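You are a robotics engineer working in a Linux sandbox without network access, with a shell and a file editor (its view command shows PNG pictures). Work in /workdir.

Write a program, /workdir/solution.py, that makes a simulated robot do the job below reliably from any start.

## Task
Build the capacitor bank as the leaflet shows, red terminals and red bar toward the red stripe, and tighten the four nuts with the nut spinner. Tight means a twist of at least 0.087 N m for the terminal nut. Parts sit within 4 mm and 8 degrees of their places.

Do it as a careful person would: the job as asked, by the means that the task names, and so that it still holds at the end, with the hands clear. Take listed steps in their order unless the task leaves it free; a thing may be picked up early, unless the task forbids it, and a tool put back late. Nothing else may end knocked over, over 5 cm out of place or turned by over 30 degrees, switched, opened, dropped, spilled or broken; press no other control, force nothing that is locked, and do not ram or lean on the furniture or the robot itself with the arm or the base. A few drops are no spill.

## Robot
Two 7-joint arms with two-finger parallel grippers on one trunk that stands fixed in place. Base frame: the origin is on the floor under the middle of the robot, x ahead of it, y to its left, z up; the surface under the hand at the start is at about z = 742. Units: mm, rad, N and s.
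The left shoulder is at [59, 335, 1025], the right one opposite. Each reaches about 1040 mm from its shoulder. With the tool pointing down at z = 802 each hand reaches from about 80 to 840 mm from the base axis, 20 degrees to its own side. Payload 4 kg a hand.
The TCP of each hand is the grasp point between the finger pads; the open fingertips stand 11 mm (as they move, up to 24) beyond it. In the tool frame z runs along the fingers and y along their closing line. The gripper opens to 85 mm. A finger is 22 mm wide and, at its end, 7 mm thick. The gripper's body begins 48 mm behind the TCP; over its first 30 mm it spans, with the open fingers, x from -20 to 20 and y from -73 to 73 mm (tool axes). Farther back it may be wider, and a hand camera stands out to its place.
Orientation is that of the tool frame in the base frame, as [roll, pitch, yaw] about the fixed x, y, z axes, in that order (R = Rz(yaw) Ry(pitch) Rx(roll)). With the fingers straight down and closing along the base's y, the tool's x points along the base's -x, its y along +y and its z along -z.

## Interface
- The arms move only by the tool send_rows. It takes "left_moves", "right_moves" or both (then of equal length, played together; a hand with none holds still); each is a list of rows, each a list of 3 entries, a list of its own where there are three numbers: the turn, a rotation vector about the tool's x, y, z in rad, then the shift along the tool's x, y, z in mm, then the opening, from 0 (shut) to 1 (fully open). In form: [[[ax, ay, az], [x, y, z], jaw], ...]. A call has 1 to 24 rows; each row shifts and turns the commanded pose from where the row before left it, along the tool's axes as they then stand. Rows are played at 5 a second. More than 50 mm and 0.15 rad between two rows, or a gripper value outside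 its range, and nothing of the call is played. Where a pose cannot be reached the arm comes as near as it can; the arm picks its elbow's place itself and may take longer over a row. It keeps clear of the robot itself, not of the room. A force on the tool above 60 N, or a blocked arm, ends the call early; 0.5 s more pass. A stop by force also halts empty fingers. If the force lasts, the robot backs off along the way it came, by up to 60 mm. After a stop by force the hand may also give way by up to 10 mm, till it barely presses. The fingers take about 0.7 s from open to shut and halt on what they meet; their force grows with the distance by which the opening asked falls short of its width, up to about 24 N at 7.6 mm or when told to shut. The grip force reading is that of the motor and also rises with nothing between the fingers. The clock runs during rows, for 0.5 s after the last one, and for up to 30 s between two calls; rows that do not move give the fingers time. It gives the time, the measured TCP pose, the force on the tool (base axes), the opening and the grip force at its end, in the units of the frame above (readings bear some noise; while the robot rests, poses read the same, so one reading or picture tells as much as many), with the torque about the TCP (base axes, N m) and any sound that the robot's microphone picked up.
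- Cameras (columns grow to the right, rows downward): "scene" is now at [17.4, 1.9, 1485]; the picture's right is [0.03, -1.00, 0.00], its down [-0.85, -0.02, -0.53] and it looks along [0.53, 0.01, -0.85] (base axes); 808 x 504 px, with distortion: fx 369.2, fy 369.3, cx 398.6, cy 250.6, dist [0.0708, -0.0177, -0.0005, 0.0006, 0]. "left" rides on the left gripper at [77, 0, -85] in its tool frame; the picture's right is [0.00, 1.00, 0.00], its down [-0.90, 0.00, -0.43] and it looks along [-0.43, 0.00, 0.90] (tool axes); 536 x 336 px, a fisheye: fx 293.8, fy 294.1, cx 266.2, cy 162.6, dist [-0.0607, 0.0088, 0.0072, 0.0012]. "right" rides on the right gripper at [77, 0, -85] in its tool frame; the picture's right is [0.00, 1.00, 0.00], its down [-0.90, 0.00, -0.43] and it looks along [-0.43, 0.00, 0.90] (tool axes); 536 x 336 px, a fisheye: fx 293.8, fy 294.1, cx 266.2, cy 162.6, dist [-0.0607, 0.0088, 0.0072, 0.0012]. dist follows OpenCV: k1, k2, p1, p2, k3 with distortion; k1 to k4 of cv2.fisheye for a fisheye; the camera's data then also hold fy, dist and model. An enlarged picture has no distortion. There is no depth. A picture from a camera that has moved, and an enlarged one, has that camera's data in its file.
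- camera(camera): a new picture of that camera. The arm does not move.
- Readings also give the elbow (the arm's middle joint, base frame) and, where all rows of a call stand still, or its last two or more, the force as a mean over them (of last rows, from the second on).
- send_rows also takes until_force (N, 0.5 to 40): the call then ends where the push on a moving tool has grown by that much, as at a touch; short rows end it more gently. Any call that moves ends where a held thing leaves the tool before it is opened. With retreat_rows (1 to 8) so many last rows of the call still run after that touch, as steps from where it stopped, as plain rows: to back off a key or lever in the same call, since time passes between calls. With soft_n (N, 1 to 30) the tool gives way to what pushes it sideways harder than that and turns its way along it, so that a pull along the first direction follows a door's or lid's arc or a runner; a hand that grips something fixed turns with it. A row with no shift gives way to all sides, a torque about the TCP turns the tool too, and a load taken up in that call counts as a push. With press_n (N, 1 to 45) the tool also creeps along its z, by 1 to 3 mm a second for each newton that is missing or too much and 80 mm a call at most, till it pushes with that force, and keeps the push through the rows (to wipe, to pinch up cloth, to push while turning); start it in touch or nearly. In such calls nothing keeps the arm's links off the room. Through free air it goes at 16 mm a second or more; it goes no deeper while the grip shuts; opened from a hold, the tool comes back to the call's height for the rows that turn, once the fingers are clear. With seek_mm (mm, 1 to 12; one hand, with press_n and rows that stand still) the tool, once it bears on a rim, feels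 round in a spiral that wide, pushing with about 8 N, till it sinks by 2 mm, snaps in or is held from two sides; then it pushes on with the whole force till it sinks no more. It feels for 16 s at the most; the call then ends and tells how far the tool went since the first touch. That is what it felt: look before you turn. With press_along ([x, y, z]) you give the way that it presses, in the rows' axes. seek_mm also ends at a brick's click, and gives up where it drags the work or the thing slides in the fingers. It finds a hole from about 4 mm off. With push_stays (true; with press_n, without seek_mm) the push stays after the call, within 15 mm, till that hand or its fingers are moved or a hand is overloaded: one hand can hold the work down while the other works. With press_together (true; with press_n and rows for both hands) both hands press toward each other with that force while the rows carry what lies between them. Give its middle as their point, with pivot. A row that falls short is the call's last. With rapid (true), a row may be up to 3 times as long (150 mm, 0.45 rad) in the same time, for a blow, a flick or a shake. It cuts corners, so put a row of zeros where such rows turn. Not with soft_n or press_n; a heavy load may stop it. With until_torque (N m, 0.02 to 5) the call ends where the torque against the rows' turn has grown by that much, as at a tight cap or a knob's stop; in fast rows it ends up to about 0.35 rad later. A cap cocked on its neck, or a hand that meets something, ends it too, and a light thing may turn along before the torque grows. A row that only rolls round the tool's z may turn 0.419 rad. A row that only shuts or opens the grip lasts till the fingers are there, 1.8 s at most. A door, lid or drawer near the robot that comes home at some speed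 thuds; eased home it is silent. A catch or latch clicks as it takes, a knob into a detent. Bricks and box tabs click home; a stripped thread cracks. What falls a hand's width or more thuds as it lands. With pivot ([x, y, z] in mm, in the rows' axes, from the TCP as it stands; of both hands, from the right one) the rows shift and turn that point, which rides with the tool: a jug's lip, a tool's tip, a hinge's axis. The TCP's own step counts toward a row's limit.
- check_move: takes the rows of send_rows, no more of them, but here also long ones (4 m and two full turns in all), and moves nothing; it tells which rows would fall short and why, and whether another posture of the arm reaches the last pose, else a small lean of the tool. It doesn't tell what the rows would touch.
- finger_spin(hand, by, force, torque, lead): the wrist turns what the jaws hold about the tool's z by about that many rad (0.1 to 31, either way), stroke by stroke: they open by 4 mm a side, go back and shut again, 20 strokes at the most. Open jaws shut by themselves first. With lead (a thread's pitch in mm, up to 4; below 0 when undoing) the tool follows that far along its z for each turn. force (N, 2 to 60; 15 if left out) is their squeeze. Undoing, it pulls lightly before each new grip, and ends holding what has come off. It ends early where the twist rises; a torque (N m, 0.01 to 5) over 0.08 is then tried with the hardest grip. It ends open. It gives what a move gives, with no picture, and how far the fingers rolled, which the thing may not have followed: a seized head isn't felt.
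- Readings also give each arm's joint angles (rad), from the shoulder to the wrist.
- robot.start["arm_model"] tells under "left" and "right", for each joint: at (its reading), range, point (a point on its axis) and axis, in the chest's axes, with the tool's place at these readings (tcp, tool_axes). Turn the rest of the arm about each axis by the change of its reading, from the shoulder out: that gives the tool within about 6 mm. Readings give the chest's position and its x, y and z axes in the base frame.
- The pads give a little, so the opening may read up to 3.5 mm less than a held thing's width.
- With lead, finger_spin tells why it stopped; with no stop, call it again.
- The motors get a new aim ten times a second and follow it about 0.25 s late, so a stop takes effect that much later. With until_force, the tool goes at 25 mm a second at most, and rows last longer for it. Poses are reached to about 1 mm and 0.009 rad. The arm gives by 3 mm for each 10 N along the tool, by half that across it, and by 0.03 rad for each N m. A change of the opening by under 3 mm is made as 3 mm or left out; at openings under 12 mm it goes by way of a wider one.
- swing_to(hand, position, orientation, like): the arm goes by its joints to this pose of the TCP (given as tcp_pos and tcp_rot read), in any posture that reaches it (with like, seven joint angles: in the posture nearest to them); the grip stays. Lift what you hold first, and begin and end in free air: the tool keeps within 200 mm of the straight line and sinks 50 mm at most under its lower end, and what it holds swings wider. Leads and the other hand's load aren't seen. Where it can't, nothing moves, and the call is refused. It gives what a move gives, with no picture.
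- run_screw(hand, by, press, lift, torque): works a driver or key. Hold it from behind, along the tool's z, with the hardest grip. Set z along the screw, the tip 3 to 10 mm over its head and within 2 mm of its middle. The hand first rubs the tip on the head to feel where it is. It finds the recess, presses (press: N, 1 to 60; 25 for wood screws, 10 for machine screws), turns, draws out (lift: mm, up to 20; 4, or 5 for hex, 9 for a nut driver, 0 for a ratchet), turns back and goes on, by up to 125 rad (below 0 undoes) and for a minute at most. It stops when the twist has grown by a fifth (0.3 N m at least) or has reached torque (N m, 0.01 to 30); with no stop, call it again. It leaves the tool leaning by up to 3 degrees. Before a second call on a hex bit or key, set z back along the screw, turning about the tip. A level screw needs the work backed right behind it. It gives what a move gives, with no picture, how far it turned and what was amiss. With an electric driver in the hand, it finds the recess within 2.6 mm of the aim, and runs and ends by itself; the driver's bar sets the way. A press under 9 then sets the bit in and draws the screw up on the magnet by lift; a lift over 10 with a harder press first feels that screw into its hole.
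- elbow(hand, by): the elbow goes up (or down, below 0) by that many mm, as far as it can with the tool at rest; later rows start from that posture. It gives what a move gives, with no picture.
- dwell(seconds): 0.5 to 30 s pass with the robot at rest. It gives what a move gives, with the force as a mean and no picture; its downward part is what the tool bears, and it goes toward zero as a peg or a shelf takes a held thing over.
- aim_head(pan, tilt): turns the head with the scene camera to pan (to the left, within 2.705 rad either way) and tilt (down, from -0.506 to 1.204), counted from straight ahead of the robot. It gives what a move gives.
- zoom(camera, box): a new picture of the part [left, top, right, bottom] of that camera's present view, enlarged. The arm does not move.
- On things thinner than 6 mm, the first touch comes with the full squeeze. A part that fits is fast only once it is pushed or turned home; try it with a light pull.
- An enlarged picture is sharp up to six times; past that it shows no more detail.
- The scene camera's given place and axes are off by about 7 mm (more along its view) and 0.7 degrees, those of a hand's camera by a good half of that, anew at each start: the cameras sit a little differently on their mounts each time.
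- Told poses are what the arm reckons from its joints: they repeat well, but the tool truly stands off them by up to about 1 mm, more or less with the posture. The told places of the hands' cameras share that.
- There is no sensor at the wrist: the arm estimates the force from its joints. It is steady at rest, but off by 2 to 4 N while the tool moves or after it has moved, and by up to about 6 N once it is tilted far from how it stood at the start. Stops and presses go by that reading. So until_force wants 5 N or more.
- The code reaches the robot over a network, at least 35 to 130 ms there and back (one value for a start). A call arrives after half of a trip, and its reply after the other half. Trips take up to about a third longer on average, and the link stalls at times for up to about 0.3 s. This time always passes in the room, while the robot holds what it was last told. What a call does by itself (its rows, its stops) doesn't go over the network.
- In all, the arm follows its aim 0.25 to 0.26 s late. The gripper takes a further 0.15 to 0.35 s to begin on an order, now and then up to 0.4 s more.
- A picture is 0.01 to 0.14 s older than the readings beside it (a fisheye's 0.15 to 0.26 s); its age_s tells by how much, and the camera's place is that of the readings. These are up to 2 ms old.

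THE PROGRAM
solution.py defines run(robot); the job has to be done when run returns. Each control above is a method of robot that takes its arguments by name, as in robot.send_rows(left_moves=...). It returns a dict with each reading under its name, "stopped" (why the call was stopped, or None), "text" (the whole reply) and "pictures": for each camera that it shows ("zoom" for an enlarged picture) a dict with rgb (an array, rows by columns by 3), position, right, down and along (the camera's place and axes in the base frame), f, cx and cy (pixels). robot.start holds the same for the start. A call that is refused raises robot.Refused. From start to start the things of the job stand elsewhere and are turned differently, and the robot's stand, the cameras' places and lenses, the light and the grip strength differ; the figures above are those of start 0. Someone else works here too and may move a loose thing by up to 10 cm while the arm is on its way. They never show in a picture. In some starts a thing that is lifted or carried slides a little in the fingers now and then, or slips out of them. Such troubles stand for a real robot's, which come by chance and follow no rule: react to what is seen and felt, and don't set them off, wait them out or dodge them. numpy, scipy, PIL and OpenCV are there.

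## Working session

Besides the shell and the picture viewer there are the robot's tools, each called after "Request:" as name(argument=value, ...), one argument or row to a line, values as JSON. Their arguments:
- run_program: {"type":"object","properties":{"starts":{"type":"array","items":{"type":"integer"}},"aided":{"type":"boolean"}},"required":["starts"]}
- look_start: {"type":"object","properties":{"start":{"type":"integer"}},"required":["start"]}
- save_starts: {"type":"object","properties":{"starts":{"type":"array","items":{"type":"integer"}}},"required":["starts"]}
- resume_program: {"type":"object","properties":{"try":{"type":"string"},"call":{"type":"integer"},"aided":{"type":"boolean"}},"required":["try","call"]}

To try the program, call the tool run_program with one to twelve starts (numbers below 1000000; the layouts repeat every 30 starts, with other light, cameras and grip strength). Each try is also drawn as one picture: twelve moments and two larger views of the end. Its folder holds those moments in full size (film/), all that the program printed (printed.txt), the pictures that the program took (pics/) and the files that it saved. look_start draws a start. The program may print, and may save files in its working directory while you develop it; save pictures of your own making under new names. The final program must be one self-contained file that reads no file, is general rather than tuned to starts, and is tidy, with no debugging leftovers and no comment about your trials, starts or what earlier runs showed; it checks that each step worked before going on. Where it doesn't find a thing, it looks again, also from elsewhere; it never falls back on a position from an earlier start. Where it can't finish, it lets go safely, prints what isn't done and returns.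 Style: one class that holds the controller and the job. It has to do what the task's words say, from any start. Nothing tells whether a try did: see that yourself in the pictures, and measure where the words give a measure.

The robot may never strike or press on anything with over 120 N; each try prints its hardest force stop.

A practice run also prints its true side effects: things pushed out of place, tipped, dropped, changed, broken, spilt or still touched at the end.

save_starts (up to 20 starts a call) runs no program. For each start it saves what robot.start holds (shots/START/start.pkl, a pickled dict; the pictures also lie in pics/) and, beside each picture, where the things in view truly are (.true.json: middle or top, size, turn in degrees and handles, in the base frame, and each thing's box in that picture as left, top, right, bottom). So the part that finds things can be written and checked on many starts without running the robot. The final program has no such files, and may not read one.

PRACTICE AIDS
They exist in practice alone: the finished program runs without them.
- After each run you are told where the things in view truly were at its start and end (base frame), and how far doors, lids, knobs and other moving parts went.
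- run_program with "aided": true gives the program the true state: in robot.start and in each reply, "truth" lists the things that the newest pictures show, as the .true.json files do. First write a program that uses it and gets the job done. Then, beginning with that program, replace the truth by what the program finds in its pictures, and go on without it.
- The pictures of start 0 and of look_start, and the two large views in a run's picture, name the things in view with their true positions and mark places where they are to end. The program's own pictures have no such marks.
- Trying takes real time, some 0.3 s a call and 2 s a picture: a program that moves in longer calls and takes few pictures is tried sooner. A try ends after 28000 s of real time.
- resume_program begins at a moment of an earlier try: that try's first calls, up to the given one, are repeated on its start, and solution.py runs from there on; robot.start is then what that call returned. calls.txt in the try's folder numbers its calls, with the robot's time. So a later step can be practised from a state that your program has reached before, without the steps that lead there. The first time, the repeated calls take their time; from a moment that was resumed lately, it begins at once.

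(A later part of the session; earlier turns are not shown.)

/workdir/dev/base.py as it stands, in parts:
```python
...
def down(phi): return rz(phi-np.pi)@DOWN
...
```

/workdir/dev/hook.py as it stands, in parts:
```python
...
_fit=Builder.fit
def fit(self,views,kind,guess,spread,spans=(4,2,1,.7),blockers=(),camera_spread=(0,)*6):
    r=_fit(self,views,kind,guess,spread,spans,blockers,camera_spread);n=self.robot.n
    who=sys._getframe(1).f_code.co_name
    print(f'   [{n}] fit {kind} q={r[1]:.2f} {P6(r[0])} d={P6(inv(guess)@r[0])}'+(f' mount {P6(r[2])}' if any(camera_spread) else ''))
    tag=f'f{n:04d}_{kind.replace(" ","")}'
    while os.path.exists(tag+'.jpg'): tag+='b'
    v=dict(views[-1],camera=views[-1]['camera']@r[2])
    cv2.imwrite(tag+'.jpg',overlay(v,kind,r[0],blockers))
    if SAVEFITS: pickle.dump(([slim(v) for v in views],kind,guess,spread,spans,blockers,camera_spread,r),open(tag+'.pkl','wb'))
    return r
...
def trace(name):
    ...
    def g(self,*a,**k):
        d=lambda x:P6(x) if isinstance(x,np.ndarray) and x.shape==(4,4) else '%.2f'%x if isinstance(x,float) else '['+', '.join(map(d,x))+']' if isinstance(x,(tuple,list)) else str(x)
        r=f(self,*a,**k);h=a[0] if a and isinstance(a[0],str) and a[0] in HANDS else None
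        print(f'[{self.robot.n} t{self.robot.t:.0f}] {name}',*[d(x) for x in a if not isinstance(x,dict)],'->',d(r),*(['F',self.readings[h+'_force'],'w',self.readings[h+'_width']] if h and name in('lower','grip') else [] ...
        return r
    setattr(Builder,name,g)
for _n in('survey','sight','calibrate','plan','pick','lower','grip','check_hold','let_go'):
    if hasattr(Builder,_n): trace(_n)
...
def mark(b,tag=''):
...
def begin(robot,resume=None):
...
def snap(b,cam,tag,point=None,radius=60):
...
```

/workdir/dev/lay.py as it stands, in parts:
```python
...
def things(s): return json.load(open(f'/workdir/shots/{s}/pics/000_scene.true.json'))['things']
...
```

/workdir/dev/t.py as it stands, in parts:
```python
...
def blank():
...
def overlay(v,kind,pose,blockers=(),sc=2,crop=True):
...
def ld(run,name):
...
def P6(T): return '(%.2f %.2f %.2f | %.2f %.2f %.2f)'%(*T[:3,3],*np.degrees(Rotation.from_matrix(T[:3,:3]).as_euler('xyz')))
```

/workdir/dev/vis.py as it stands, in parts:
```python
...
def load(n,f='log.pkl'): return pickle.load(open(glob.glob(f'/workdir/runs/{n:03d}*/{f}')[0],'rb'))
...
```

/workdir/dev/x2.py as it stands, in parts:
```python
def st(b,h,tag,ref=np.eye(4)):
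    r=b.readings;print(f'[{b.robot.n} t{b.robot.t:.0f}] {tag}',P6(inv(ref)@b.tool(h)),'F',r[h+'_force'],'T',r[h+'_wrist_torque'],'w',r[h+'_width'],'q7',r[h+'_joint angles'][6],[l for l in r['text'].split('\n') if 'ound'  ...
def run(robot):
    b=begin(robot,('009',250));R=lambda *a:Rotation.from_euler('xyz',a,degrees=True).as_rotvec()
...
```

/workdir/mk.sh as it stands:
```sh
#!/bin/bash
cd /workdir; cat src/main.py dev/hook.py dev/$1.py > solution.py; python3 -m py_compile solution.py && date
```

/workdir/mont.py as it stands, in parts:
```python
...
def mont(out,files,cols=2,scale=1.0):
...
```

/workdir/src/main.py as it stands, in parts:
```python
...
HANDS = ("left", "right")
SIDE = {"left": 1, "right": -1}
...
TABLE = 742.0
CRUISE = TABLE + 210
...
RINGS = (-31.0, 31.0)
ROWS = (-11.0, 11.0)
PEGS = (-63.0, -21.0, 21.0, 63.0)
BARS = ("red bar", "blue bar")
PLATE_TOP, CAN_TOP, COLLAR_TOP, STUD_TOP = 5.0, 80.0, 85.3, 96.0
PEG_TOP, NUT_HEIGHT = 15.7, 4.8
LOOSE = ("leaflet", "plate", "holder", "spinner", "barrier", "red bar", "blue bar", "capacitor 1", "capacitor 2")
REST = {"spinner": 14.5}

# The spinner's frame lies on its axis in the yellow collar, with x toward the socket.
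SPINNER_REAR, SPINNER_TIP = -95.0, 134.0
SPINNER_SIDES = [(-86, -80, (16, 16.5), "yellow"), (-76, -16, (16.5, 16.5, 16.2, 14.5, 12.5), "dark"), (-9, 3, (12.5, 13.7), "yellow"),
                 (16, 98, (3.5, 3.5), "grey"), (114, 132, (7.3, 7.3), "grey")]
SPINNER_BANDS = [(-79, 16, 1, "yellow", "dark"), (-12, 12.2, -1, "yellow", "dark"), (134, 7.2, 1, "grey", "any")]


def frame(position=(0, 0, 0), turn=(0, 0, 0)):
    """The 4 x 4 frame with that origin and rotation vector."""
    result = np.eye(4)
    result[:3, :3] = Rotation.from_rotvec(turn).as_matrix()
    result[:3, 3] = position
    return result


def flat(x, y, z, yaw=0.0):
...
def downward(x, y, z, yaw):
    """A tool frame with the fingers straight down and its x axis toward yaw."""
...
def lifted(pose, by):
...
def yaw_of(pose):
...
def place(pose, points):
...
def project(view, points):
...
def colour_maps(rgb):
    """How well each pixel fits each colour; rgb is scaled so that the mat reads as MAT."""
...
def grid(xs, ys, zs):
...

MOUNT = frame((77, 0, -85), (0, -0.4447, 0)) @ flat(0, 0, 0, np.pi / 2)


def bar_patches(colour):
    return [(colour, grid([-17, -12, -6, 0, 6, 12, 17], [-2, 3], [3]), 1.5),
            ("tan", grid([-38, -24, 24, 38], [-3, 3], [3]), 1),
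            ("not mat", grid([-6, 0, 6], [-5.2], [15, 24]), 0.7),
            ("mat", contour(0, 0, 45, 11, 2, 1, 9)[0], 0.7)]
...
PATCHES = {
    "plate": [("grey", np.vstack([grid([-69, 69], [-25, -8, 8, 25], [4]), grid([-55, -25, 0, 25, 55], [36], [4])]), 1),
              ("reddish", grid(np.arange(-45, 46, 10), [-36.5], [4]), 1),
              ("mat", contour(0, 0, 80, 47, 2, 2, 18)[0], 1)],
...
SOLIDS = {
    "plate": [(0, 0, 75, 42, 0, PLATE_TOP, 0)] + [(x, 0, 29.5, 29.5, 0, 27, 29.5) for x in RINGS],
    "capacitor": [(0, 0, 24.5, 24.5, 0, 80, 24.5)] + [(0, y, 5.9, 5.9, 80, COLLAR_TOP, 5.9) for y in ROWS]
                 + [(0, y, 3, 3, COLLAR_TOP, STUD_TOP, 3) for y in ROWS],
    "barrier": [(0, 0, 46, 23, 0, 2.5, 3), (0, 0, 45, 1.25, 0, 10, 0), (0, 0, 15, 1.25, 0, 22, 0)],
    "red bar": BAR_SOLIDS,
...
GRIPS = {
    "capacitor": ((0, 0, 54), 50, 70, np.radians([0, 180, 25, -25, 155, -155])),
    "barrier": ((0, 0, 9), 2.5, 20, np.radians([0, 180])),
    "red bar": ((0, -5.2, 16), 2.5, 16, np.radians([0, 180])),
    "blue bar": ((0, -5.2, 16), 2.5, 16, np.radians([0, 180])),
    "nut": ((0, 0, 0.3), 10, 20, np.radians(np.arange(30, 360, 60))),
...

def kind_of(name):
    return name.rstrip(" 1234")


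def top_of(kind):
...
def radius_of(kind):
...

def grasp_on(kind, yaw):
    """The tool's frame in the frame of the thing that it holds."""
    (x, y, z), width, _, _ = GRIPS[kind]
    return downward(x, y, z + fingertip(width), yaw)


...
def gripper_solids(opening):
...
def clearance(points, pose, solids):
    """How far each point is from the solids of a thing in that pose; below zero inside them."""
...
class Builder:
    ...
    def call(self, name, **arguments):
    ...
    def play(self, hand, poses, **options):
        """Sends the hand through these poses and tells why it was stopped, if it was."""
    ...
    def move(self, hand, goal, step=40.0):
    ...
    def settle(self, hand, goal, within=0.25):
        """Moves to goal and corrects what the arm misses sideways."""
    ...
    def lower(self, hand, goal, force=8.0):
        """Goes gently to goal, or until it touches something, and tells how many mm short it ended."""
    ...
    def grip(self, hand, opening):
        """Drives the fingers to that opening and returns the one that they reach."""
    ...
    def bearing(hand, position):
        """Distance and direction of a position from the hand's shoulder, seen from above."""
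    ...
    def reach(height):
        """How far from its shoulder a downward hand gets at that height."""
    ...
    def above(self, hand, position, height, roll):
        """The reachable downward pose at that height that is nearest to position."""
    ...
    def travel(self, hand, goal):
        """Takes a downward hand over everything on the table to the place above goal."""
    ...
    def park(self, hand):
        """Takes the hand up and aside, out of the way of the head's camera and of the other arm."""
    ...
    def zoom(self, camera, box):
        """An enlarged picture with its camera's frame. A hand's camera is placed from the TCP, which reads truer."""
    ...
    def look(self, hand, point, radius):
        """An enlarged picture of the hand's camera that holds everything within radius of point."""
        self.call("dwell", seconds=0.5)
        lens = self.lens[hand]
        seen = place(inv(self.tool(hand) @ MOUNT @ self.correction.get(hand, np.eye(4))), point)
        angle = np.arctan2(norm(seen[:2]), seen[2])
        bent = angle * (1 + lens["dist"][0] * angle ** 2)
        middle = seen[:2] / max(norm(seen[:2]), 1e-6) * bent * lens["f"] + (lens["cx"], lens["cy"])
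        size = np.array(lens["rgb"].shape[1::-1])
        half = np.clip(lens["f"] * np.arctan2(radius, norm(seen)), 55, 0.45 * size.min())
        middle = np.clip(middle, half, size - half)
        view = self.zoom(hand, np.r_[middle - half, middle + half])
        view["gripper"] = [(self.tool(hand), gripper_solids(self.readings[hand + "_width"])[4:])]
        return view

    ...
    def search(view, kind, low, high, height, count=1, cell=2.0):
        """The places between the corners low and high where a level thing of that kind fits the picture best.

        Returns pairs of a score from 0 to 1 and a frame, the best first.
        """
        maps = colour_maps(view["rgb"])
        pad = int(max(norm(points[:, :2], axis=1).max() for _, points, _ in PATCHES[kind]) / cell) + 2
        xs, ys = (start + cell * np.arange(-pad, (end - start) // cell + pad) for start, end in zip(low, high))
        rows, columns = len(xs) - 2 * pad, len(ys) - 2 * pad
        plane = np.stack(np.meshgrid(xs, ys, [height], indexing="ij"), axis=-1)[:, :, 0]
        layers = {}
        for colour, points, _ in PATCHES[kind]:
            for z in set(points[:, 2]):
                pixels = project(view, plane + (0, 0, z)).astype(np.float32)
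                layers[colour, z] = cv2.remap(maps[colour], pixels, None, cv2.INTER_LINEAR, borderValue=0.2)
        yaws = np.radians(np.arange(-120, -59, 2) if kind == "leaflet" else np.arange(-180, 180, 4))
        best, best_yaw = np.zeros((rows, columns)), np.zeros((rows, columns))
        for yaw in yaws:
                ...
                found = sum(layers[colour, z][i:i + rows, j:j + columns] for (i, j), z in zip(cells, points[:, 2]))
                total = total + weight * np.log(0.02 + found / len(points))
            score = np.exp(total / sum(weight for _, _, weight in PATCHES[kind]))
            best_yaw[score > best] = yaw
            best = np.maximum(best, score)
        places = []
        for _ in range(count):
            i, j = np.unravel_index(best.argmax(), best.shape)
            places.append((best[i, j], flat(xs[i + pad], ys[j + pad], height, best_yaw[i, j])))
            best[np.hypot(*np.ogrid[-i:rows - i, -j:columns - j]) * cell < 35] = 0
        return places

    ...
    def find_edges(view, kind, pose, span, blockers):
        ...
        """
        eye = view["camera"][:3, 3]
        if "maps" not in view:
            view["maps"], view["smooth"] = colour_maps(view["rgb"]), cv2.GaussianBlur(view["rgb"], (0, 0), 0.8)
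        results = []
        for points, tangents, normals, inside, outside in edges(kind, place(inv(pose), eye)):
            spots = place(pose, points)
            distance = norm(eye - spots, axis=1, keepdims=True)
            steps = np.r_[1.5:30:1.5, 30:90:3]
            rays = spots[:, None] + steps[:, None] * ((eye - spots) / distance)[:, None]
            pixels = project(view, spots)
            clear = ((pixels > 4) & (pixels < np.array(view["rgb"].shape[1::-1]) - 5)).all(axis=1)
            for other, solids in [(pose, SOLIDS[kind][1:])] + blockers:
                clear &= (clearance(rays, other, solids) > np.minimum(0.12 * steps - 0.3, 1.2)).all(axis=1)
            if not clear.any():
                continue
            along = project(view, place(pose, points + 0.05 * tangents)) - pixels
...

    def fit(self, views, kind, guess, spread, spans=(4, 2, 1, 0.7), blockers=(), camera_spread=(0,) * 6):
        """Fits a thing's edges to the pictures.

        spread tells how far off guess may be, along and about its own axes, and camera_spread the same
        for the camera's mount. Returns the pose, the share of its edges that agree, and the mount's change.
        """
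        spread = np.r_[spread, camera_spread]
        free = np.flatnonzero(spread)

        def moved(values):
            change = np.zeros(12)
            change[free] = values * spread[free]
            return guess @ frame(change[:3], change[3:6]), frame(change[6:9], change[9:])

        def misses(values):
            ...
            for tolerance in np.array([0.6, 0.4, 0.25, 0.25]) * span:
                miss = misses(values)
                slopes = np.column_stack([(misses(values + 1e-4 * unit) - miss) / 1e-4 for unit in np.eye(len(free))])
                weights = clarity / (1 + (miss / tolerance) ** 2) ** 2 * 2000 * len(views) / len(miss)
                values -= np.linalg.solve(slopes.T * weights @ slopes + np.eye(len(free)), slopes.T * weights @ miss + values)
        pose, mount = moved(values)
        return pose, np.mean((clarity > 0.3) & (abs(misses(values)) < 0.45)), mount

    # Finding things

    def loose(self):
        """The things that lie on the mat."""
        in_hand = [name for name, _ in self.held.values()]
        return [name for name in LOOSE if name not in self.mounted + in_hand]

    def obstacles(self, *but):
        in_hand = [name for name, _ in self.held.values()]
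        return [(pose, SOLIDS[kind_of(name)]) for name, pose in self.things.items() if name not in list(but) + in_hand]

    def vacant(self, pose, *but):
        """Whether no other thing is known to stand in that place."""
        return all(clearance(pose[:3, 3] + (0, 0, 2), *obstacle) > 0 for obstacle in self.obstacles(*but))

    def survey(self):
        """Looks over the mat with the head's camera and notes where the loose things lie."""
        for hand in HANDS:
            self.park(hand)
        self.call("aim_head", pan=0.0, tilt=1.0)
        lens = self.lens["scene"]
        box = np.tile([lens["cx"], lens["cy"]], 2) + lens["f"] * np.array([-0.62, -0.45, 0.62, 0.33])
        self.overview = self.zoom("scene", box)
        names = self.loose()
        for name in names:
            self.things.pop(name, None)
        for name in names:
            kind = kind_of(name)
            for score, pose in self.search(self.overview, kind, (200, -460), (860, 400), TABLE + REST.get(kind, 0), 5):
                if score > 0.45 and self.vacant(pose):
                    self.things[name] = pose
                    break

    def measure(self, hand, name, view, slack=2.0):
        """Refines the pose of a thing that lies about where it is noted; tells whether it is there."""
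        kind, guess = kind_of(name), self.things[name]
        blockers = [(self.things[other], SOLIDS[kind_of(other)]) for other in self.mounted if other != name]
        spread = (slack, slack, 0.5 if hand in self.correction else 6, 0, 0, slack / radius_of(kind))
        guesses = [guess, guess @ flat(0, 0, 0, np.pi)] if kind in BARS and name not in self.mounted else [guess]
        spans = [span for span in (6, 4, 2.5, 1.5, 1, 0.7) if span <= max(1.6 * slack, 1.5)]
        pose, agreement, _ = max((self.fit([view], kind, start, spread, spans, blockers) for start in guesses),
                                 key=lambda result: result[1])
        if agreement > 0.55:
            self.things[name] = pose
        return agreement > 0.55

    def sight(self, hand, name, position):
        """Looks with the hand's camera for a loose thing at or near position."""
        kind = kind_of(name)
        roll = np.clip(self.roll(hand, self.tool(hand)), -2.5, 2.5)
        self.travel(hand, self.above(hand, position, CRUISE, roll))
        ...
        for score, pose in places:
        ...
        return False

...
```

View /tmp/a.png

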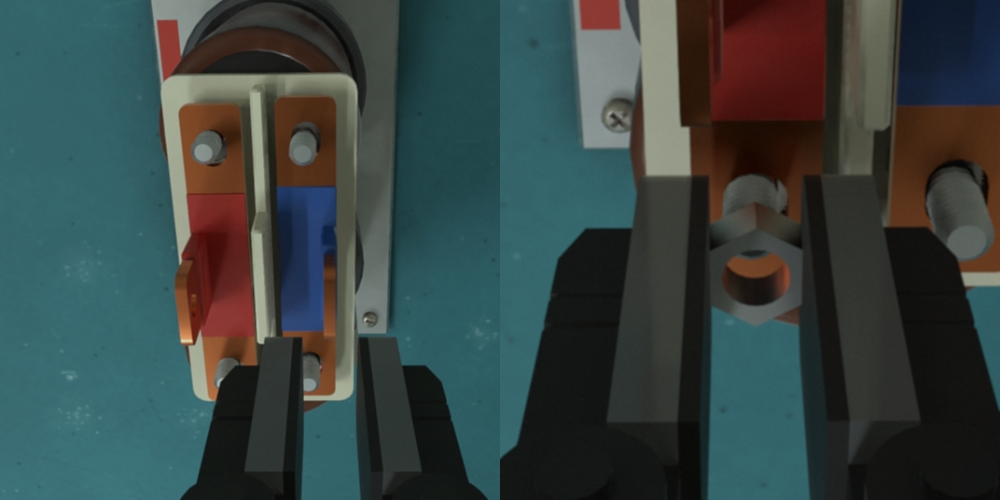

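```bash
cd /workdir; cp src/main.py dev/main_v1.py; python3 - <<'E'
import re
s=open('src/main.py').read()
s=s.replace('''SPINNER_SIDES = [(-86, -80, (16, 16.5), "yellow"), (-76, -16, (16.5, 16.5, 16.2, 14.5, 12.5), "dark"), (-9, 3, (12.5, 13.7), "yellow"),
                 (16, 98, (3.5, 3.5), "grey"), (114, 132, (7.3, 7.3), "grey")]
SPINNER_BANDS = [(-79, 16, 1, "yellow", "dark"), (-12, 12.2, -1, "yellow", "dark"), (134, 7.2, 1, "grey", "any")]''',
'''SPINNER_SIDES = [(-86, -80, (16, 16.5), "yellow"), (-76, -18, (16.5, 16.5, 16.2, 14.6, 12.6), "dark"),
                 (-9, 3, (12.3, 13.5), "yellow"), (16, 98, (3, 3), "grey"), (114, 132, (7.2, 7.2), "grey")]
SPINNER_BANDS = [(-79, 15.7, 1, "yellow", "dark"), (-14.5, 12, -1, "yellow", "dark"), (SPINNER_TIP, 7.2, 1, "grey", "any")]''')
s=s.replace("SPINNER_REAR, SPINNER_TIP = -95.0, 134.0","SPINNER_REAR, SPINNER_TIP = -95.0, 134.3")
s=s.replace("steps = np.r_[1.5:30:1.5, 30:90:3]","steps = np.r_[1.5:30:1.5, 30:220:3]")
open('src/main.py','w').write(s)
E
cd dev; python3 - <<'E'
from t import *
b=blank()
st=pickle.load(open(glob.glob('../runs/009*/state173.pkl')[0],'rb'))
ims=[]
for f in ('f0172_barrier','f0199_barrier','f0236_barrier'):
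    V,kind,guess,spread,spans,bl,cs,r=ld('009',f)
    print(f,P6(r[0]),r[1],V[0]['rgb'].shape,V[0]['f'],V[0]['camera'][:3,3])
    for c in('capacitor 1','capacitor 2'):
        for y in ROWS:
            g=st['things'][c]@flat(0,y,96)
            t0=time.time();p,q,_=b.fit(V,'stud',g,(2,2,.3,0,0,0),(2.5,1.5,1,.7))
            print('  ',c,y,'%.2f'%q,P6(inv(g)@p),'rel barrier',place(inv(r[0]),p[:3,3]),'%.2f'%(time.time()-t0));ims.append(cv2.resize(overlay(V[0],'stud',p,sc=4),(250,250)))
mont('/tmp/a.png',ims,4)
E
```

```text
f0172_barrier (434.81 49.93 827.58 | 0.00 0.00 87.60) 0.912621359223301 (536, 536, 3) 724.8 [436.65 122.14 982.33]
   capacitor 1 -11.0 0.94 (0.79 -0.36 -0.02 | 0.00 0.00 -0.00) rel barrier [31.35 11.62 15.88] 0.04
   capacitor 1 11.0 0.91 (0.96 -0.00 0.05 | 0.00 0.00 -0.00) rel barrier [ 30.45 -10.71  15.96] 0.02
   capacitor 2 -11.0 0.00 (0.00 0.00 0.00 | 0.00 0.00 0.00) rel barrier [-30.92  11.38  15.46] 0.00
   capacitor 2 11.0 0.93 (0.32 -0.33 0.01 | 0.00 0.00 0.00) rel barrier [-31.51 -10.29  15.47] 0.02
f0199_barrier (434.63 50.10 828.46 | 0.00 0.00 87.69) 0.9194630872483222 (536, 536, 3) 588.4 [ 418.45   27.86 1035.23]
   capacitor 1 -11.0 0.00 (0.00 -0.00 0.00 | 0.00 0.00 -0.00) rel barrier [31.98 11.01 15.02] 0.01
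   capacitor 1 11.0 0.62 (-0.53 -0.20 0.02 | 0.00 0.00 -0.00) rel barrier [ 31.77 -10.8   15.04] 0.02
   capacitor 2 -11.0 0.35 (1.46 0.18 0.01 | 0.00 0.00 0.00) rel barrier [-32.53  11.09  14.58] 0.02
   capacitor 2 11.0 0.43 (0.21 1.14 0.01 | 0.00 0.00 0.00) rel barrier [-31.6  -11.88  14.58] 0.02
f0236_barrier (435.28 50.53 828.56 | 0.00 0.00 86.98) 0.912621359223301 (536, 536, 3) 586.0 [ 451.43   72.14 1034.74]
   capacitor 1 -11.0 0.98 (-0.23 0.04 -0.00 | 0.00 0.00 -0.00) rel barrier [31.6  11.98 14.92] 0.03
   capacitor 1 11.0 0.45 (0.59 -0.14 -0.00 | 0.00 0.00 -0.00) rel barrier [30.31 -9.81 14.92] 0.02
   capacitor 2 -11.0 0.83 (-0.71 -0.26 -0.03 | 0.00 0.00 0.00) rel barrier [-30.96  11.74  14.45] 0.02
   capacitor 2 11.0 0.00 (0.00 0.00 0.00 | 0.00 0.00 0.00) rel barrier [-31.71 -10.52  14.47] 0.00
```

View /tmp/a.png

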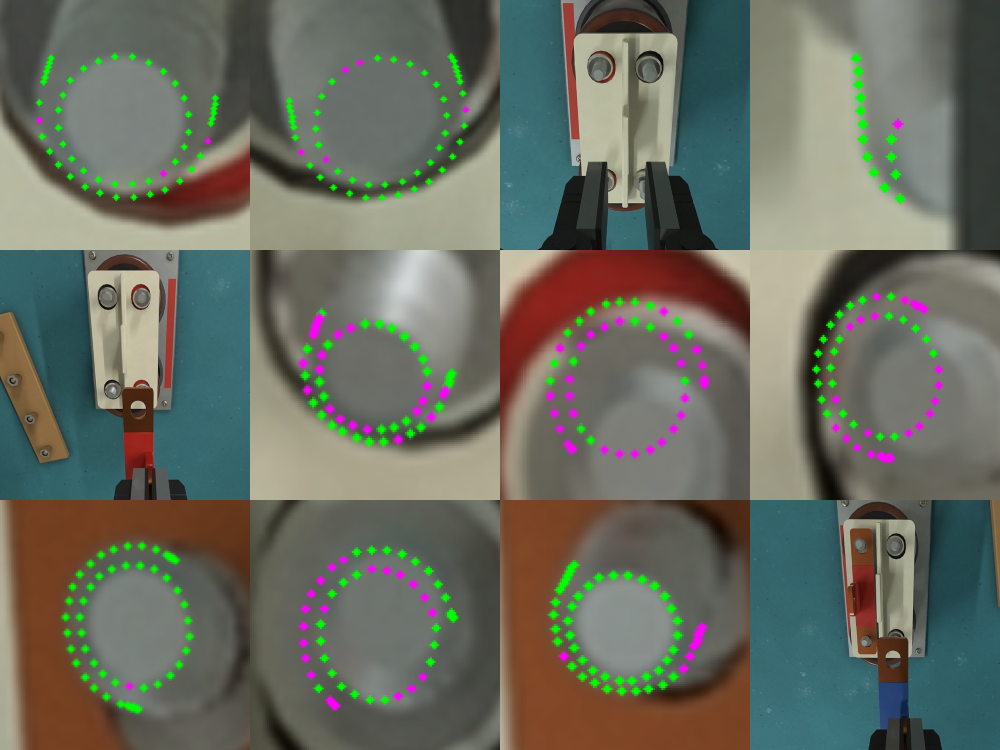

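```bash
cd /workdir; python3 - <<'E'
s=open('src/main.py').read()
def rep(a,b,n=1):
    global s
    assert s.count(a)>=1,a
    s=s.replace(a,b) if n==0 else s.replace(a,b,n)
rep('''PEG_TOP, NUT_HEIGHT = 15.7, 4.8
LOOSE = ("leaflet", "plate", "holder", "spinner", "barrier", "red bar", "blue bar", "capacitor 1", "capacitor 2")
REST = {"spinner": 14.5}
''','''PEG_TOP, NUT_HEIGHT, BAR_THICKNESS = 16.0, 4.8, 2.7
CAPACITORS = ("capacitor 1", "capacitor 2")
STUDS = {"1": (RINGS[0], ROWS[0]), "2": (RINGS[1], ROWS[1]), "3": (RINGS[1], ROWS[0]), "4": (RINGS[0], ROWS[1])}
LOOSE = ("leaflet", "plate", "holder", "spinner", "barrier") + BARS + CAPACITORS
TIGHTENING_TORQUE = 0.15
''')
rep('''MOUNT = frame((77, 0, -85), (0, -0.4447, 0)) @ flat(0, 0, 0, np.pi / 2)
''','''MOUNT = frame((77, 0, -85), (0, -0.4447, 0)) @ flat(0, 0, 0, np.pi / 2)

# The working hand's frame in the spinner's frame, and the height and place where the spinner changes hands.
DRIVING_GRASP = frame((-60, 0, 0), (0, np.pi / 2, 0)) @ flat(0, 0, 0, np.pi / 2)
HANDLE_WIDTH = 32.0
HANDOVER = (420.0, 0.0, 1030.0)
''')
rep('''def kind_of(name):''','''# For each kind of part: how high over its seat it first meets the bank, and the opening to let it go with.
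SEATING = {"capacitor": (25, 62), "barrier": (16, 14), "red bar": (10.7, 10), "blue bar": (10.7, 10), "nut": (0, 15)}


def kind_of(name):''')
rep('''def grasp_on(kind, yaw):''','''def middle_of(kind, pose):
    """The point to look at when a thing is measured."""
    return place(pose, {"capacitor": (0, 0, CAN_TOP), "spinner": (20, 0, 0)}.get(kind, (0, 0, 0)))


def lying(kind):
    """A thing's frame when it lies on the table, in the level frame on the table under it."""
    return frame((0, 0, 13.3), (0, 0.038, 0)) if kind == "spinner" else np.eye(4)


def solid_points(solids):
    """Points spread through the boxes round these solids."""
    return np.vstack([grid(np.linspace(x - half_x, x + half_x, 3 + int(half_x / 12)),
                           np.linspace(y - half_y, y + half_y, 2 + int(half_y / 6)), np.linspace(bottom, top, 4))
                      for x, y, half_x, half_y, bottom, top, _ in solids])


def grasp_on(kind, yaw):''')
rep('''[("grey", np.vstack([grid([-69, 69], [-25, -8, 8, 25], [4]), grid([-55, -25, 0, 25, 55], [36], [4])]), 1),
              ("reddish", grid(np.arange(-45, 46, 10), [-36.5], [4]), 1),''','''[("grey", np.vstack([grid([-69, 69], [-25, -8, 8, 25], [5]), grid([-55, -25, 0, 25, 55], [36], [5])]), 1),
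              ("reddish", grid(np.arange(-45, 46, 10), [-36.5], [5]), 1),''')
rep('''        view["gripper"] = [(self.tool(hand), gripper_solids(self.readings[hand + "_width"])[4:])]
        return view''','''        view["gripper"] = [(self.tool(each), gripper_solids(self.readings[each + "_width"])[4 * (each == hand):]) for each in HANDS]
        return view''')
rep('''    def fit(self, views, kind, guess, spread, spans=(4, 2, 1, 0.7), blockers=(), camera_spread=(0,) * 6):''',
'''    def fit(self, views, kind, guess, spread, spans=(4, 2, 1, 0.7), blockers=(), camera_spread=(0,) * 6, axes=None):''')
rep('''        spread tells how far off guess may be, along and about its own axes, and camera_spread the same
        for the camera's mount. Returns the pose, the share of its edges that agree, and the mount's change.
        """
''','''        spread tells how far off guess may be, along and about axes (its own, if none are given), and camera_spread
        the same for the camera's mount. Returns the pose, the share of its edges that agree, and the mount's change.
        """
        axes = guess if axes is None else axes
''')
rep("return guess @ frame(change[:3], change[3:6]), frame(change[6:9], change[9:])","return axes @ frame(change[:3], change[3:6]) @ inv(axes) @ guess, frame(change[6:9], change[9:])")
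s=s[:s.index("    # Finding things")]
s+='''    # Finding things

    def in_hand(self):
        return [name for name, _ in self.held.values()]

    def loose(self):
        """The things that lie on the mat."""
        return [name for name in LOOSE if name not in self.mounted + self.in_hand()]

    def obstacles(self, *but):
        return [(pose, SOLIDS[kind_of(name)]) for name, pose in self.things.items() if name not in list(but) + self.in_hand()]

    def vacant(self, pose, *but):
        """Whether no other thing is known to stand in that place."""
        return all(clearance(pose[:3, 3] + (0, 0, 2), *obstacle) > 0 for obstacle in self.obstacles(*but))

    def survey(self):
        """Looks over the mat with the head's camera and notes where the loose things lie."""
        for hand in HANDS:
            self.park(hand)
        self.call("aim_head", pan=0.0, tilt=1.0)
        lens = self.lens["scene"]
        box = np.tile([lens["cx"], lens["cy"]], 2) + lens["f"] * np.array([-0.62, -0.45, 0.62, 0.33])
        self.overview = self.zoom("scene", box)
        names = self.loose()
        for name in names:
            self.things.pop(name, None)
        for name in names:
            for score, pose in self.search(self.overview, kind_of(name), (200, -460), (860, 400), TABLE, 5):
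                if score > 0.45 and self.vacant(pose):
                    self.things[name] = pose
                    break

    def blockers(self, name):
        """What may hide the named thing, other than the grippers: the bank's parts and what the hands hold."""
        poses = {other: self.things[other] for other in self.mounted}
        poses.update({other: self.tool(hand) @ hold for hand, (other, hold) in self.held.items()})
        return [(pose, SOLIDS[kind_of(other)]) for other, pose in poses.items() if other != name]

    def measure(self, hand, name, view, slack=2.0):
        """Refines the pose of a thing that lies about where it is noted; tells whether it is there."""
        kind, guess = kind_of(name), self.things[name]
        spread = (slack, slack, 0.3 if hand in self.correction else 6, 0, 0, 0 if kind == "stud" else slack / radius_of(kind))
        turns = [0]
        if name not in self.mounted:
            turns = [0, np.pi] if kind in BARS else [0, 0.35, -0.35] if kind == "nut" else turns
        spans = [span for span in (6, 4, 2.5, 1.5, 1, 0.7) if span <= max(1.6 * slack, 1.5)]
        axes = flat(*guess[:3, 3], yaw_of(guess))
        fits = [self.fit([view], kind, guess @ flat(0, 0, 0, turn), spread, spans, self.blockers(name), axes=axes) for turn in turns]
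        pose, agreement, _ = max(fits, key=lambda result: result[1] - 0.02 * (result is not fits[0]))
        if agreement > 0.55:
            self.things[name] = pose
        return agreement > 0.55

    def inspect(self, hand, name, slack=2.0):
        """Takes a picture of a thing and measures it."""
        kind = kind_of(name)
        return self.measure(hand, name, self.look(hand, middle_of(kind, self.things[name]), radius_of(kind) + 12), slack)

    def sight(self, hand, name, position):
        """Looks with the hand's camera for a loose thing at or near position."""
        kind = kind_of(name)
        self.use(hand)
        roll = np.clip(self.roll(hand, self.tool(hand)), -2.5, 2.5)
        self.travel(hand, self.above(hand, position, CRUISE, roll))
        view = self.look(hand, np.r_[position[:2], TABLE], 200)
        for score, pose in self.search(view, kind, position[:2] - 125, position[:2] + 125, self.level[hand], 3):
            self.things[name] = pose
            if score > 0.55 and self.vacant(pose, name, "nut", *self.loose()[1:]) and self.measure(hand, name, view, 4):
                return hand in self.correction or self.calibrate(hand, name)
        del self.things[name]
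        return False

    def calibrate(self, hand, name):
        """Finds how the hand's camera sits on its mount by looking at one thing from several poses."""
        kind, pose = kind_of(name), self.things[name]
        first = np.copysign(1.6, self.roll(hand, self.tool(hand)))
        views = []
        for roll, height, tilts in ((first, 1000, [0]), (0, CRUISE, [0.35, -0.35]), (-first, 890, [0])):
            station = self.above(hand, pose[:3, 3], height, roll)
            self.travel(hand, station)
            for tilt in tilts:
                self.move(hand, station @ frame(turn=(tilt, 0, 0)))
                views.append(self.look(hand, pose[:3, 3], radius_of(kind) + 25))
            self.move(hand, station)
        pose, agreement, change = self.fit(views, kind, pose, (10, 10, 10, 0, 0, 0.05), (14, 10, 7, 4, 2, 1, 0.7, 0.7),
                                           camera_spread=(5, 5, 5, 0.01, 0.01, 0.01))
        if agreement < 0.7:
            return False
        self.correction[hand], self.things[name], self.level[hand] = change, pose, pose[2, 3]
        return True

    def nearer_hand(self, position):
        return min(HANDS, key=lambda hand: self.bearing(hand, position)[0] - 250 * (hand == "left"))

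    def use(self, hand):
        self.park(other_hand(hand))

    def find(self, name, hand=None):
        """Locates a loose thing: where it was last seen, else from the head, else by sweeping the mat.

        Returns the hand that saw it.
        """
        if name == "nut":
            return self.find_nut(hand)
        for attempt in range(3):
            if attempt or name not in self.things:
                self.survey()
            if name in self.things:
                position = self.things[name][:3, 3]
                seeker = hand or self.nearer_hand(position)
                if self.sight(seeker, name, position):
                    return seeker
        for position in SWEEP:
            seeker = self.nearer_hand(position)
            if self.sight(seeker, name, position):
                return seeker
        raise RuntimeError(f"the {name} is nowhere to be seen")

    def find_nut(self, hand):
        """Locates a loose nut: on the holder, else on the mat."""
        seeker = self.find("holder", hand)
        holder = self.things["holder"]
        for x in PEGS:
            self.things["nut"] = holder @ flat(x, 0, PEG_TOP)
            if self.inspect(seeker, "nut", 1.0):
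                return seeker
        raise RuntimeError("a nut is nowhere to be seen")

    # Handling things

    def room(self, tool, opening, *but):
        """How much room the gripper has to the things around it in that pose."""
        points = place(tool, solid_points([solid for solid in gripper_solids(opening) if not solid[6]]))
        return min([100] + [clearance(points, *obstacle).min() for obstacle in self.obstacles(*but)])

    def ease(self, hand, tool, opening, *but):
        """How well the hand can work in that pose: below zero it cannot, and one is as good as it gets."""
        distance = self.bearing(hand, tool[:3, 3])[0]
        return min(1, (self.reach(tool[2, 3] + 30) - distance) / 40, (distance - 215) / 40,
                   (2.95 - abs(self.roll(hand, tool))) / 0.4, self.room(tool, opening, *but) / 15)

    def plan(self, name, seats, hands):
        """The best way of taking a thing to one of these seats: how good it is, the hand, the grasp and the seat's index."""
        kind = kind_of(name)
        _, width, opening, yaws = GRIPS[kind]
        options = []
        for hand in hands:
            for rank, yaw in enumerate(yaws):
                grasp = grasp_on(kind, yaw)
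                taking = self.things[name] @ grasp
                ease_of_taking = self.ease(hand, taking, opening, name, "holder" if kind == "nut" else name)
                for index, seat in enumerate(seats):
                    ease = min(ease_of_taking, self.ease(hand, seat @ grasp, width, name, *self.mounted))
                    turning = abs(self.roll(hand, taking) - self.roll(hand, seat @ grasp))
                    merit = min(ease, 0.6) + 0.2 * (hand == "left") - 0.03 * rank * (kind != "nut") - 0.02 * turning
                    options.append((merit if ease > 0 else ease - 1, ease, hand, grasp, index))
        return max(options, key=lambda option: option[0])[1:]

    def free_places(self, name):
        """Poses on the bare mat, within reach of both hands, where the thing can be laid down."""
        kind = kind_of(name)
        mat = colour_maps(self.overview["rgb"])["mat"]
        outline = solid_points(SOLIDS[kind]) * (1, 1, 0)
        places = []
        for position in grid(np.arange(300, 601, 25), np.arange(-200, 201, 25), [TABLE]):
            if max(self.bearing(hand, position)[0] for hand in HANDS) < self.reach(CRUISE) - 20:
                for yaw in np.radians([0, 45, -45, 90]):
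                    pose = flat(*position, yaw)
                    points = place(pose, outline)
                    room = min(clearance(points, *obstacle).min() for obstacle in self.obstacles(name))
                    bare = cv2.remap(mat, project(self.overview, points)[None].astype(np.float32), None, cv2.INTER_LINEAR)
                    places.append((min(room, 70) * bare.mean() ** 4, pose @ lying(kind)))
        return [pose for _, pose in sorted(places, key=lambda entry: -entry[0])[:8]]

    def pick(self, hand, name, grasp):
        """Takes a thing that has just been found; tells whether it is in the hand."""
        kind = kind_of(name)
        (_, _, depth), width, opening, _ = GRIPS[kind]
        over = top_of(kind) - depth + 8
        self.opening[hand] = opening
        self.travel(hand, self.things[name] @ grasp)
        self.move(hand, lifted(self.things[name] @ grasp, over + 20))
        if not self.inspect(hand, name):
            return False
        goal = self.things[name] @ grasp
        self.settle(hand, lifted(goal, over), 0.6)
        if self.lower(hand, goal) < 1.5:
            self.settle(hand, goal, 0.6)
            if width - 4.5 < self.grip(hand, 0) < width + 2:
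                self.held[hand] = name, inv(grasp)
                self.move(hand, lifted(self.tool(hand), over + 10), 15)
                return self.check_hold(hand)
            self.grip(hand, opening)
        self.move(hand, lifted(self.tool(hand), over + 10))
        return False

    def holds(self, hand):
        """Whether the fingers still have the thing between them; if not, it counts as loose again."""
        if hand in self.held and self.readings[hand + "_width"] < 0.5 * GRIPS[kind_of(self.held[hand][0])][1]:
            self.things.pop(self.held.pop(hand)[0], None)
        return hand in self.held

    def check_hold(self, hand):
        """Measures how the held thing sits in the fingers; tells whether it is still there."""
        if not self.holds(hand):
            return False
        name, hold = self.held[hand]
        kind, tool = kind_of(name), self.tool(hand)
        view = self.look(hand, middle_of(kind, tool @ hold), radius_of(kind) + 12)
        pads = tool @ frame((0, 0, 15))
        spread = (1.0, 0.7, 1.0, 0.005, 0.01, 0.02)
        pose, agreement, _ = self.fit([view], kind, tool @ hold, spread, (2.5, 1.5, 1, 0.7), axes=pads)
        if agreement < 0.75:
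            for slide, tilt in [(slide, tilt) for slide in (0, 4, 8, 13) for tilt in (0, 0.12, -0.12)]:
                guess = pads @ frame((0, 0, slide), (0, tilt, 0)) @ inv(pads) @ tool @ hold
                slid = self.fit([view], kind, guess, (2, 1, 3, 0.01, 0.06, 0.03), axes=pads)
                if slid[1] > agreement + 0.08:
                    pose, agreement, _ = slid
        if agreement > 0.5:
            self.held[hand] = name, inv(tool) @ pose
        return self.holds(hand)

    def let_go(self, hand, opening, rise=40):
        name, hold = self.held.pop(hand)
        self.things[name] = self.tool(hand) @ hold
        self.grip(hand, opening)
        self.move(hand, lifted(self.tool(hand), rise), 15)

    def put_down(self, hand, pose):
        """Lays the held thing on the mat in that pose."""
        self.travel(hand, pose @ inv(self.held[hand][1]))
        self.move(hand, lifted(pose @ inv(self.held[hand][1]), 30))
        if self.check_hold(hand):
            name, hold = self.held[hand]
            self.move(hand, lifted(pose @ inv(hold), 8), 15)
            self.lower(hand, lifted(pose @ inv(hold), -3), 6)
            self.let_go(hand, GRIPS[kind_of(name)][2])

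    def fetch(self, name, seats, hands=HANDS):
        """Gets a thing into one of these hands, by way of the mat's middle if only the other hand reaches it.

        Returns the hand and the index of the seat that suits it.
        """
        for _ in range(8):
            seeker = self.find(name)
            ease, hand, grasp, index = self.plan(name, seats, hands)
            places = self.free_places(name) if ease <= 0 else []
            if places:
                _, hand, grasp, index = self.plan(name, places, HANDS)
            if hand != seeker:
                self.find(name, hand)
            if self.pick(hand, name, grasp):
                if not places:
                    return hand, index
                self.put_down(hand, places[index])
        raise RuntimeError(f"the {name} could not be picked up")

    # Building the bank

    def supports(self, name):
        """The things that a part is set on."""
        kind = kind_of(name)
        return {"capacitor": ["plate"], "barrier": list(CAPACITORS)}.get(kind, ["barrier"])

    def seats(self, name):
        """The poses in which a part sits rightly in the bank."""
        plate = self.things["plate"]
        if name in CAPACITORS:
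            return [plate @ flat(RINGS[CAPACITORS.index(name)], 0, PLATE_TOP)]
        height = plate[2, 3] + PLATE_TOP
        if name == "barrier":
            first, second = (self.things[capacitor][:2, 3] for capacitor in CAPACITORS)
            yaw = np.arctan2(*(second - first)[::-1])
            return [flat(*(first + second) / 2, height + CAN_TOP, yaw + turn) for turn in (0, np.pi)]
        barrier = self.things["barrier"]
        yaw = yaw_of(barrier) + np.pi * (np.cos(yaw_of(barrier) - yaw_of(plate)) < 0) + np.pi * BARS.index(name)
        return [flat(*barrier[:2, 3], height + COLLAR_TOP, yaw) @ flat(0, ROWS[0], 0)]

    def aim(self, hand, goal, names):
        """Measures the named things of the bank from over goal, a little aside so that what is held does not hide them."""
        stations = [goal @ frame(shift) for shift in ((-80, 0, 0), (-50, 70, 0), (-50, -70, 0), (0, 80, 0), (0, -80, 0))]
        missing = list(names)
        for station in sorted(stations, key=lambda pose: self.bearing(hand, pose[:3, 3])[0] > self.reach(CRUISE)):
            self.travel(hand, station)
            missing = [name for name in missing if not self.inspect(hand, name)]
            if not missing:
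                return
        raise RuntimeError(f"the {missing[0]} is not seen in its place")

    def insert(self, hand, seat):
        """Lowers the held part into its seat; tells whether it got there."""
        entry = SEATING[kind_of(self.held[hand][0])][0]
        self.travel(hand, seat @ inv(self.held[hand][1]))
        for _ in range(3):
            self.move(hand, lifted(seat @ inv(self.held[hand][1]), entry + 18), 25)
            if not self.check_hold(hand):
                return False
            goal = seat @ inv(self.held[hand][1])
            self.settle(hand, lifted(goal, entry + 2.5), 0.5)
            if self.lower(hand, lifted(goal, -3)) > 5.5:
                self.play(hand, [self.tool(hand)] * 3, press_n=8, seek_mm=3)
            if self.holds(hand) and self.tool(hand)[2, 3] - goal[2, 3] < 2.5:
                return True
            if not self.holds(hand):
                return False
        return False

    def install(self, name):
        """Takes a part from the mat and sets it into the bank."""
        kind = kind_of(name)
        for _ in range(4):
            hand, index = self.fetch(name, self.seats(name))
            self.aim(hand, self.seats(name)[index] @ inv(self.held[hand][1]), self.supports(name))
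            seat = self.seats(name)[index]
            if self.insert(hand, seat):
                self.let_go(hand, SEATING[kind][1])
                self.things[name] = seat
                self.mounted.append(name)
                if self.inspect(hand, name):
                    return
                self.mounted.remove(name)
            self.lay_aside(hand)
        raise RuntimeError(f"the {name} would not go into its place")

    def lay_aside(self, hand):
        """Lays what the hand may still hold on a free part of the mat."""
        if self.holds(hand):
            name, hold = self.held[hand]
            opening = GRIPS[kind_of(name)][2]
            self.put_down(hand, max(self.free_places(name), key=lambda pose: self.ease(hand, pose @ inv(hold), opening, name)))

    def start_nut(self, number):
        """Takes a nut, sets it on its stud and gives it its first turn with the fingers."""
        stud, nut = "stud " + number, "nut " + number
        barrier, plate = self.things["barrier"], self.things["plate"]
        self.things[stud] = flat(*barrier[:2, 3], plate[2, 3], yaw_of(plate)) @ flat(*STUDS[number], PLATE_TOP + STUD_TOP)
        for _ in range(4):
            hand, _ = self.fetch("nut", [self.things[stud] @ flat(0, 0, 0, yaw) for yaw in (0, np.pi)])
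            grasp = inv(self.held[hand][1])
            wound = self.above(hand, self.things[stud][:3, 3], self.things[stud][2, 3] + grasp[2, 3], 2.6)
            self.aim(hand, wound, [stud])
            self.travel(hand, wound)
            self.move(hand, lifted(wound, 25))
            if not self.check_hold(hand):
                continue
            hold = self.held[hand][1]
            wound[:3, 3] = self.things[stud][:3, 3] - wound[:3, :3] @ hold[:3, 3]
            self.settle(hand, lifted(wound, 3), 0.5)
            self.lower(hand, lifted(wound, -4), 5)
            axis = frame(hold[:3, 3])
            wound[2, 3] = self.tool(hand)[2, 3]
            self.play(hand, [wound] * 3, press_n=5)
            wound[2, 3] = self.tool(hand)[2, 3]
            self.play(hand, [wound @ axis @ flat(0, 0, 0, turn) @ inv(axis) for turn in np.linspace(0, 5.2, 23)[1:]], press_n=5)
            print("   sank", wound[2, 3] - self.tool(hand)[2, 3], "nut z", (self.tool(hand) @ hold)[2, 3] - self.things[stud][2, 3], self.readings[hand + "_elbow"], self.readings[hand + "_joint angles"])
            self.let_go(hand, SEATING["nut"][1], 30)
            self.things[nut] = flat(*self.things[stud][:2, 3], self.things[stud][2, 3] - 1, yaw_of(self.things.pop("nut")))
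            if self.inspect(hand, nut, 1.0):
                self.mounted.append(nut)
                return
            del self.things[nut]
        raise RuntimeError("a nut would not start on its stud")

    # The nut spinner

    def handover_pose(self, server):
        """The serving hand's pose while the spinner, socket down, changes hands."""
        return downward(*HANDOVER, SIDE[server] * np.radians(100)) @ frame(turn=(0, -np.pi / 2, 0))

    def raise_server(self, server, back):
        """Turns the serving hand level, that many mm behind the place of the handover."""
        pose = self.handover_pose(server) @ frame((0, 0, -back))
        self.use(server)
        self.travel(server, pose @ frame(turn=(0, np.pi / 2, 0)))
        self.move(server, pose)

    def lower_server(self, server):
        """Turns the serving hand down again."""
        self.move(server, self.tool(server) @ frame(turn=(0, np.pi / 2, 0)))

    def take_spinner(self, driver):
        """Has the other hand pick the spinner up and hold it upright, and takes its handle from behind."""
        server = other_hand(driver)
        self.fetch("spinner", [self.handover_pose(server) @ frame(turn=(0, np.pi / 2, 0)) @ inv(grasp_on("spinner", 0))], [server])
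        self.raise_server(server, 0)
        self.check_hold(server)
        spinner = self.tool(server) @ self.held[server][1]
        grasp = min((DRIVING_GRASP @ flat(0, 0, 0, turn) for turn in (0, np.pi)),
                    key=lambda option: abs(self.roll(driver, spinner @ option)))
        self.opening[driver] = 60
        views = []
        for turn in (-SIDE[driver] * np.pi / 2, 0):
            station = spinner @ grasp @ flat(0, 0, -75, turn) @ frame((45, 0, 0))
            self.travel(driver, station)
            views.append(self.look(driver, middle_of("spinner", spinner), 90))
        spinner, agreement, _ = self.fit(views, "spinner", spinner, (2, 2, 2, 0, 0.02, 0.02))
        self.move(driver, spinner @ grasp @ frame((0, 0, -75)))
        self.lower(driver, spinner @ grasp)
        self.settle(driver, spinner @ grasp, 0.6)
        self.grip(driver, 0)
        self.held[driver] = self.held.pop(server)[0], inv(grasp)
        self.grip(server, 50)
        self.move(server, self.tool(server) @ frame((0, 0, -60)), 20)
        self.park(driver)
        self.lower_server(server)
        self.park(server)

    def tighten(self, hand, number):
        nut = "nut " + number
        self.check_hold(hand)
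        tip = self.held[hand][1] @ frame((SPINNER_TIP, 0, 0))
        top = self.things[nut][:3, 3] + (0, 0, NUT_HEIGHT)
        goal = self.above(hand, top, top[2] + tip[2, 3], 0)
        goal[:3, 3] = top - goal[:3, :3] @ tip[:3, 3]
        self.travel(hand, lifted(goal, 45))
        self.move(hand, lifted(goal, 25))
        self.inspect(hand, nut, 1.0)
        self.check_hold(hand)
        tip = self.held[hand][1] @ frame((SPINNER_TIP, 0, 0))
        goal[:3, 3] = self.things[nut][:3, 3] + (0, 0, NUT_HEIGHT) - goal[:3, :3] @ tip[:3, 3]
        self.settle(hand, lifted(goal, 5), 0.5)
        return goal
'''
rep('''def frame(position''','''def other_hand(hand):
    return HANDS[hand == "left"]


def frame(position''')
rep('''MOUNT = frame((77''','''SWEEP = grid([330, 500, 650], [220, 40, -140, -320], [TABLE])
MOUNT = frame((77''')
rep('''        """The places between the corners low and high where a level thing of that kind fits the picture best.
''','''        """The places between the corners low and high where a thing of that kind, lying at that height, fits the picture best.
''')
rep("plane = np.stack(np.meshgrid(xs, ys, [height], indexing","plane = np.stack(np.meshgrid(xs, ys, [height + lying(kind)[2, 3]], indexing")
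rep("flat(xs[i + pad], ys[j + pad], height, best_yaw[i, j])))","flat(xs[i + pad], ys[j + pad], height, best_yaw[i, j]) @ lying(kind)))")
open('src/main.py','w').write(s)
h=open('dev/hook.py').read()
h=h.replace("def fit(self,views,kind,guess,spread,spans=(4,2,1,.7),blockers=(),camera_spread=(0,)*6):\n    r=_fit(self,views,kind,guess,spread,spans,blockers,camera_spread)","def fit(self,views,kind,guess,spread,spans=(4,2,1,.7),blockers=(),camera_spread=(0,)*6,axes=None):\n    r=_fit(self,views,kind,guess,spread,spans,blockers,camera_spread,axes)")
h=h.replace("spread,spans,blockers,camera_spread,r),open","spread,spans,blockers,camera_spread,r,axes),open")
h=h.replace("for _n in('survey','sight','calibrate','plan','pick','lower','grip','check_hold','let_go'):","for _n in('survey','sight','calibrate','plan','pick','lower','grip','check_hold','let_go','insert','install','start_nut','put_down','take_spinner','tighten'):")
h=h.replace("        print(f'[{self.robot.n} t{self.robot.t:.0f}] {name}',*[d(x) for x in a if not isinstance(x,dict)]","        if name=='plan': a=a[:1]\n        print(f'[{self.robot.n} t{self.robot.t:.0f}] {name}',*[d(x) for x in a if not isinstance(x,dict)]")
h+='''def st(b,h,tag,ref=np.eye(4)):
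    r=b.readings;print(f'[{b.robot.n} t{b.robot.t:.0f}] {tag}',P6(inv(ref)@b.tool(h)),'F',r[h+'_force'],'T',r[h+'_wrist_torque'],'w',r[h+'_width'],'q',r[h+'_joint angles'])
'''
open('dev/hook.py','w').write(h)
E
cat > dev/x3.py <<'E'
def run(robot):
    b=begin(robot,('009',250));R=lambda *a:Rotation.from_euler('xyz',a,degrees=True).as_rotvec()
    b.correction={'left':frame((-1.55,3.73,4.49),R(.22,.23,.23)),'right':frame((-1,2.85,5.3),R(-.05,-.26,.07))};b.level={'left':741.9,'right':740.9}
    try:
        print({k:P6(v) for k,v in b.things.items()},b.mounted)
        for n in '12': b.start_nut(n)
        mark(b,'nuts')
        h='left';b.take_spinner(h);mark(b,'spinner')
        for n in '12':
            goal=b.tighten(h,n);st(b,h,'over',goal);snap(b,h,'over',b.things['nut '+n][:3,3],30)
            for i in range(3):
                r=b.call('run_screw',hand=h,by=70,press=10,lift=9,torque=.15 if n=='1' else .12);st(b,h,'screwed',goal);print(r['text'] if i==0 and n=='1' else '',[k for k in r]);snap(b,h,'screwed',b.things['nut '+n][:3,3],30)
                if r['stopped']: break
            b.move(h,lifted(b.tool(h),25),8);snap(b,h,'out',b.things['nut '+n][:3,3],30)
    except Exception: traceback.print_exc(file=sys.stdout)
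E
./mk.sh x3; cd dev; python3 - <<'E'
from t import *
b=blank()
for s in('right','left'):
    T=b.handover_pose(s);print(s,T[:3,:3].T)
    S=T@inv(grasp_on('spinner',0));print('spinner axes',S[:3,:3].T,S[:3,3]);print('drive',(S@DRIVING_GRASP)[:3,:3].T,(S@DRIVING_GRASP)[:3,3], b.roll(s,T@frame(turn=(0,np.pi/2,0))))
E
```

```text
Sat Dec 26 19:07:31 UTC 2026
right [[-0.   -0.   -1.  ]
 [-0.98  0.17  0.  ]
 [ 0.17  0.98 -0.  ]]
spinner axes [[-0.   -0.   -1.  ]
 [ 0.98 -0.17 -0.  ]
 [-0.17 -0.98  0.  ]] [ 422.35   13.34 1030.  ]
drive [[ 0.98 -0.17 -0.  ]
 [-0.17 -0.98  0.  ]
 [-0.   -0.   -1.  ]] [ 422.35   13.34 1090.  ] -2.4933884558683275
left [[ 0.    0.   -1.  ]
 [ 0.98  0.17  0.  ]
 [ 0.17 -0.98 -0.  ]]
spinner axes [[ 0.    0.   -1.  ]
 [-0.98 -0.17 -0.  ]
 [-0.17  0.98  0.  ]] [ 422.35  -13.34 1030.  ]
drive [[-0.98 -0.17 -0.  ]
 [-0.17  0.98  0.  ]
 [ 0.    0.   -1.  ]] [ 422.35  -13.34 1090.  ] 2.4933884558683275
```

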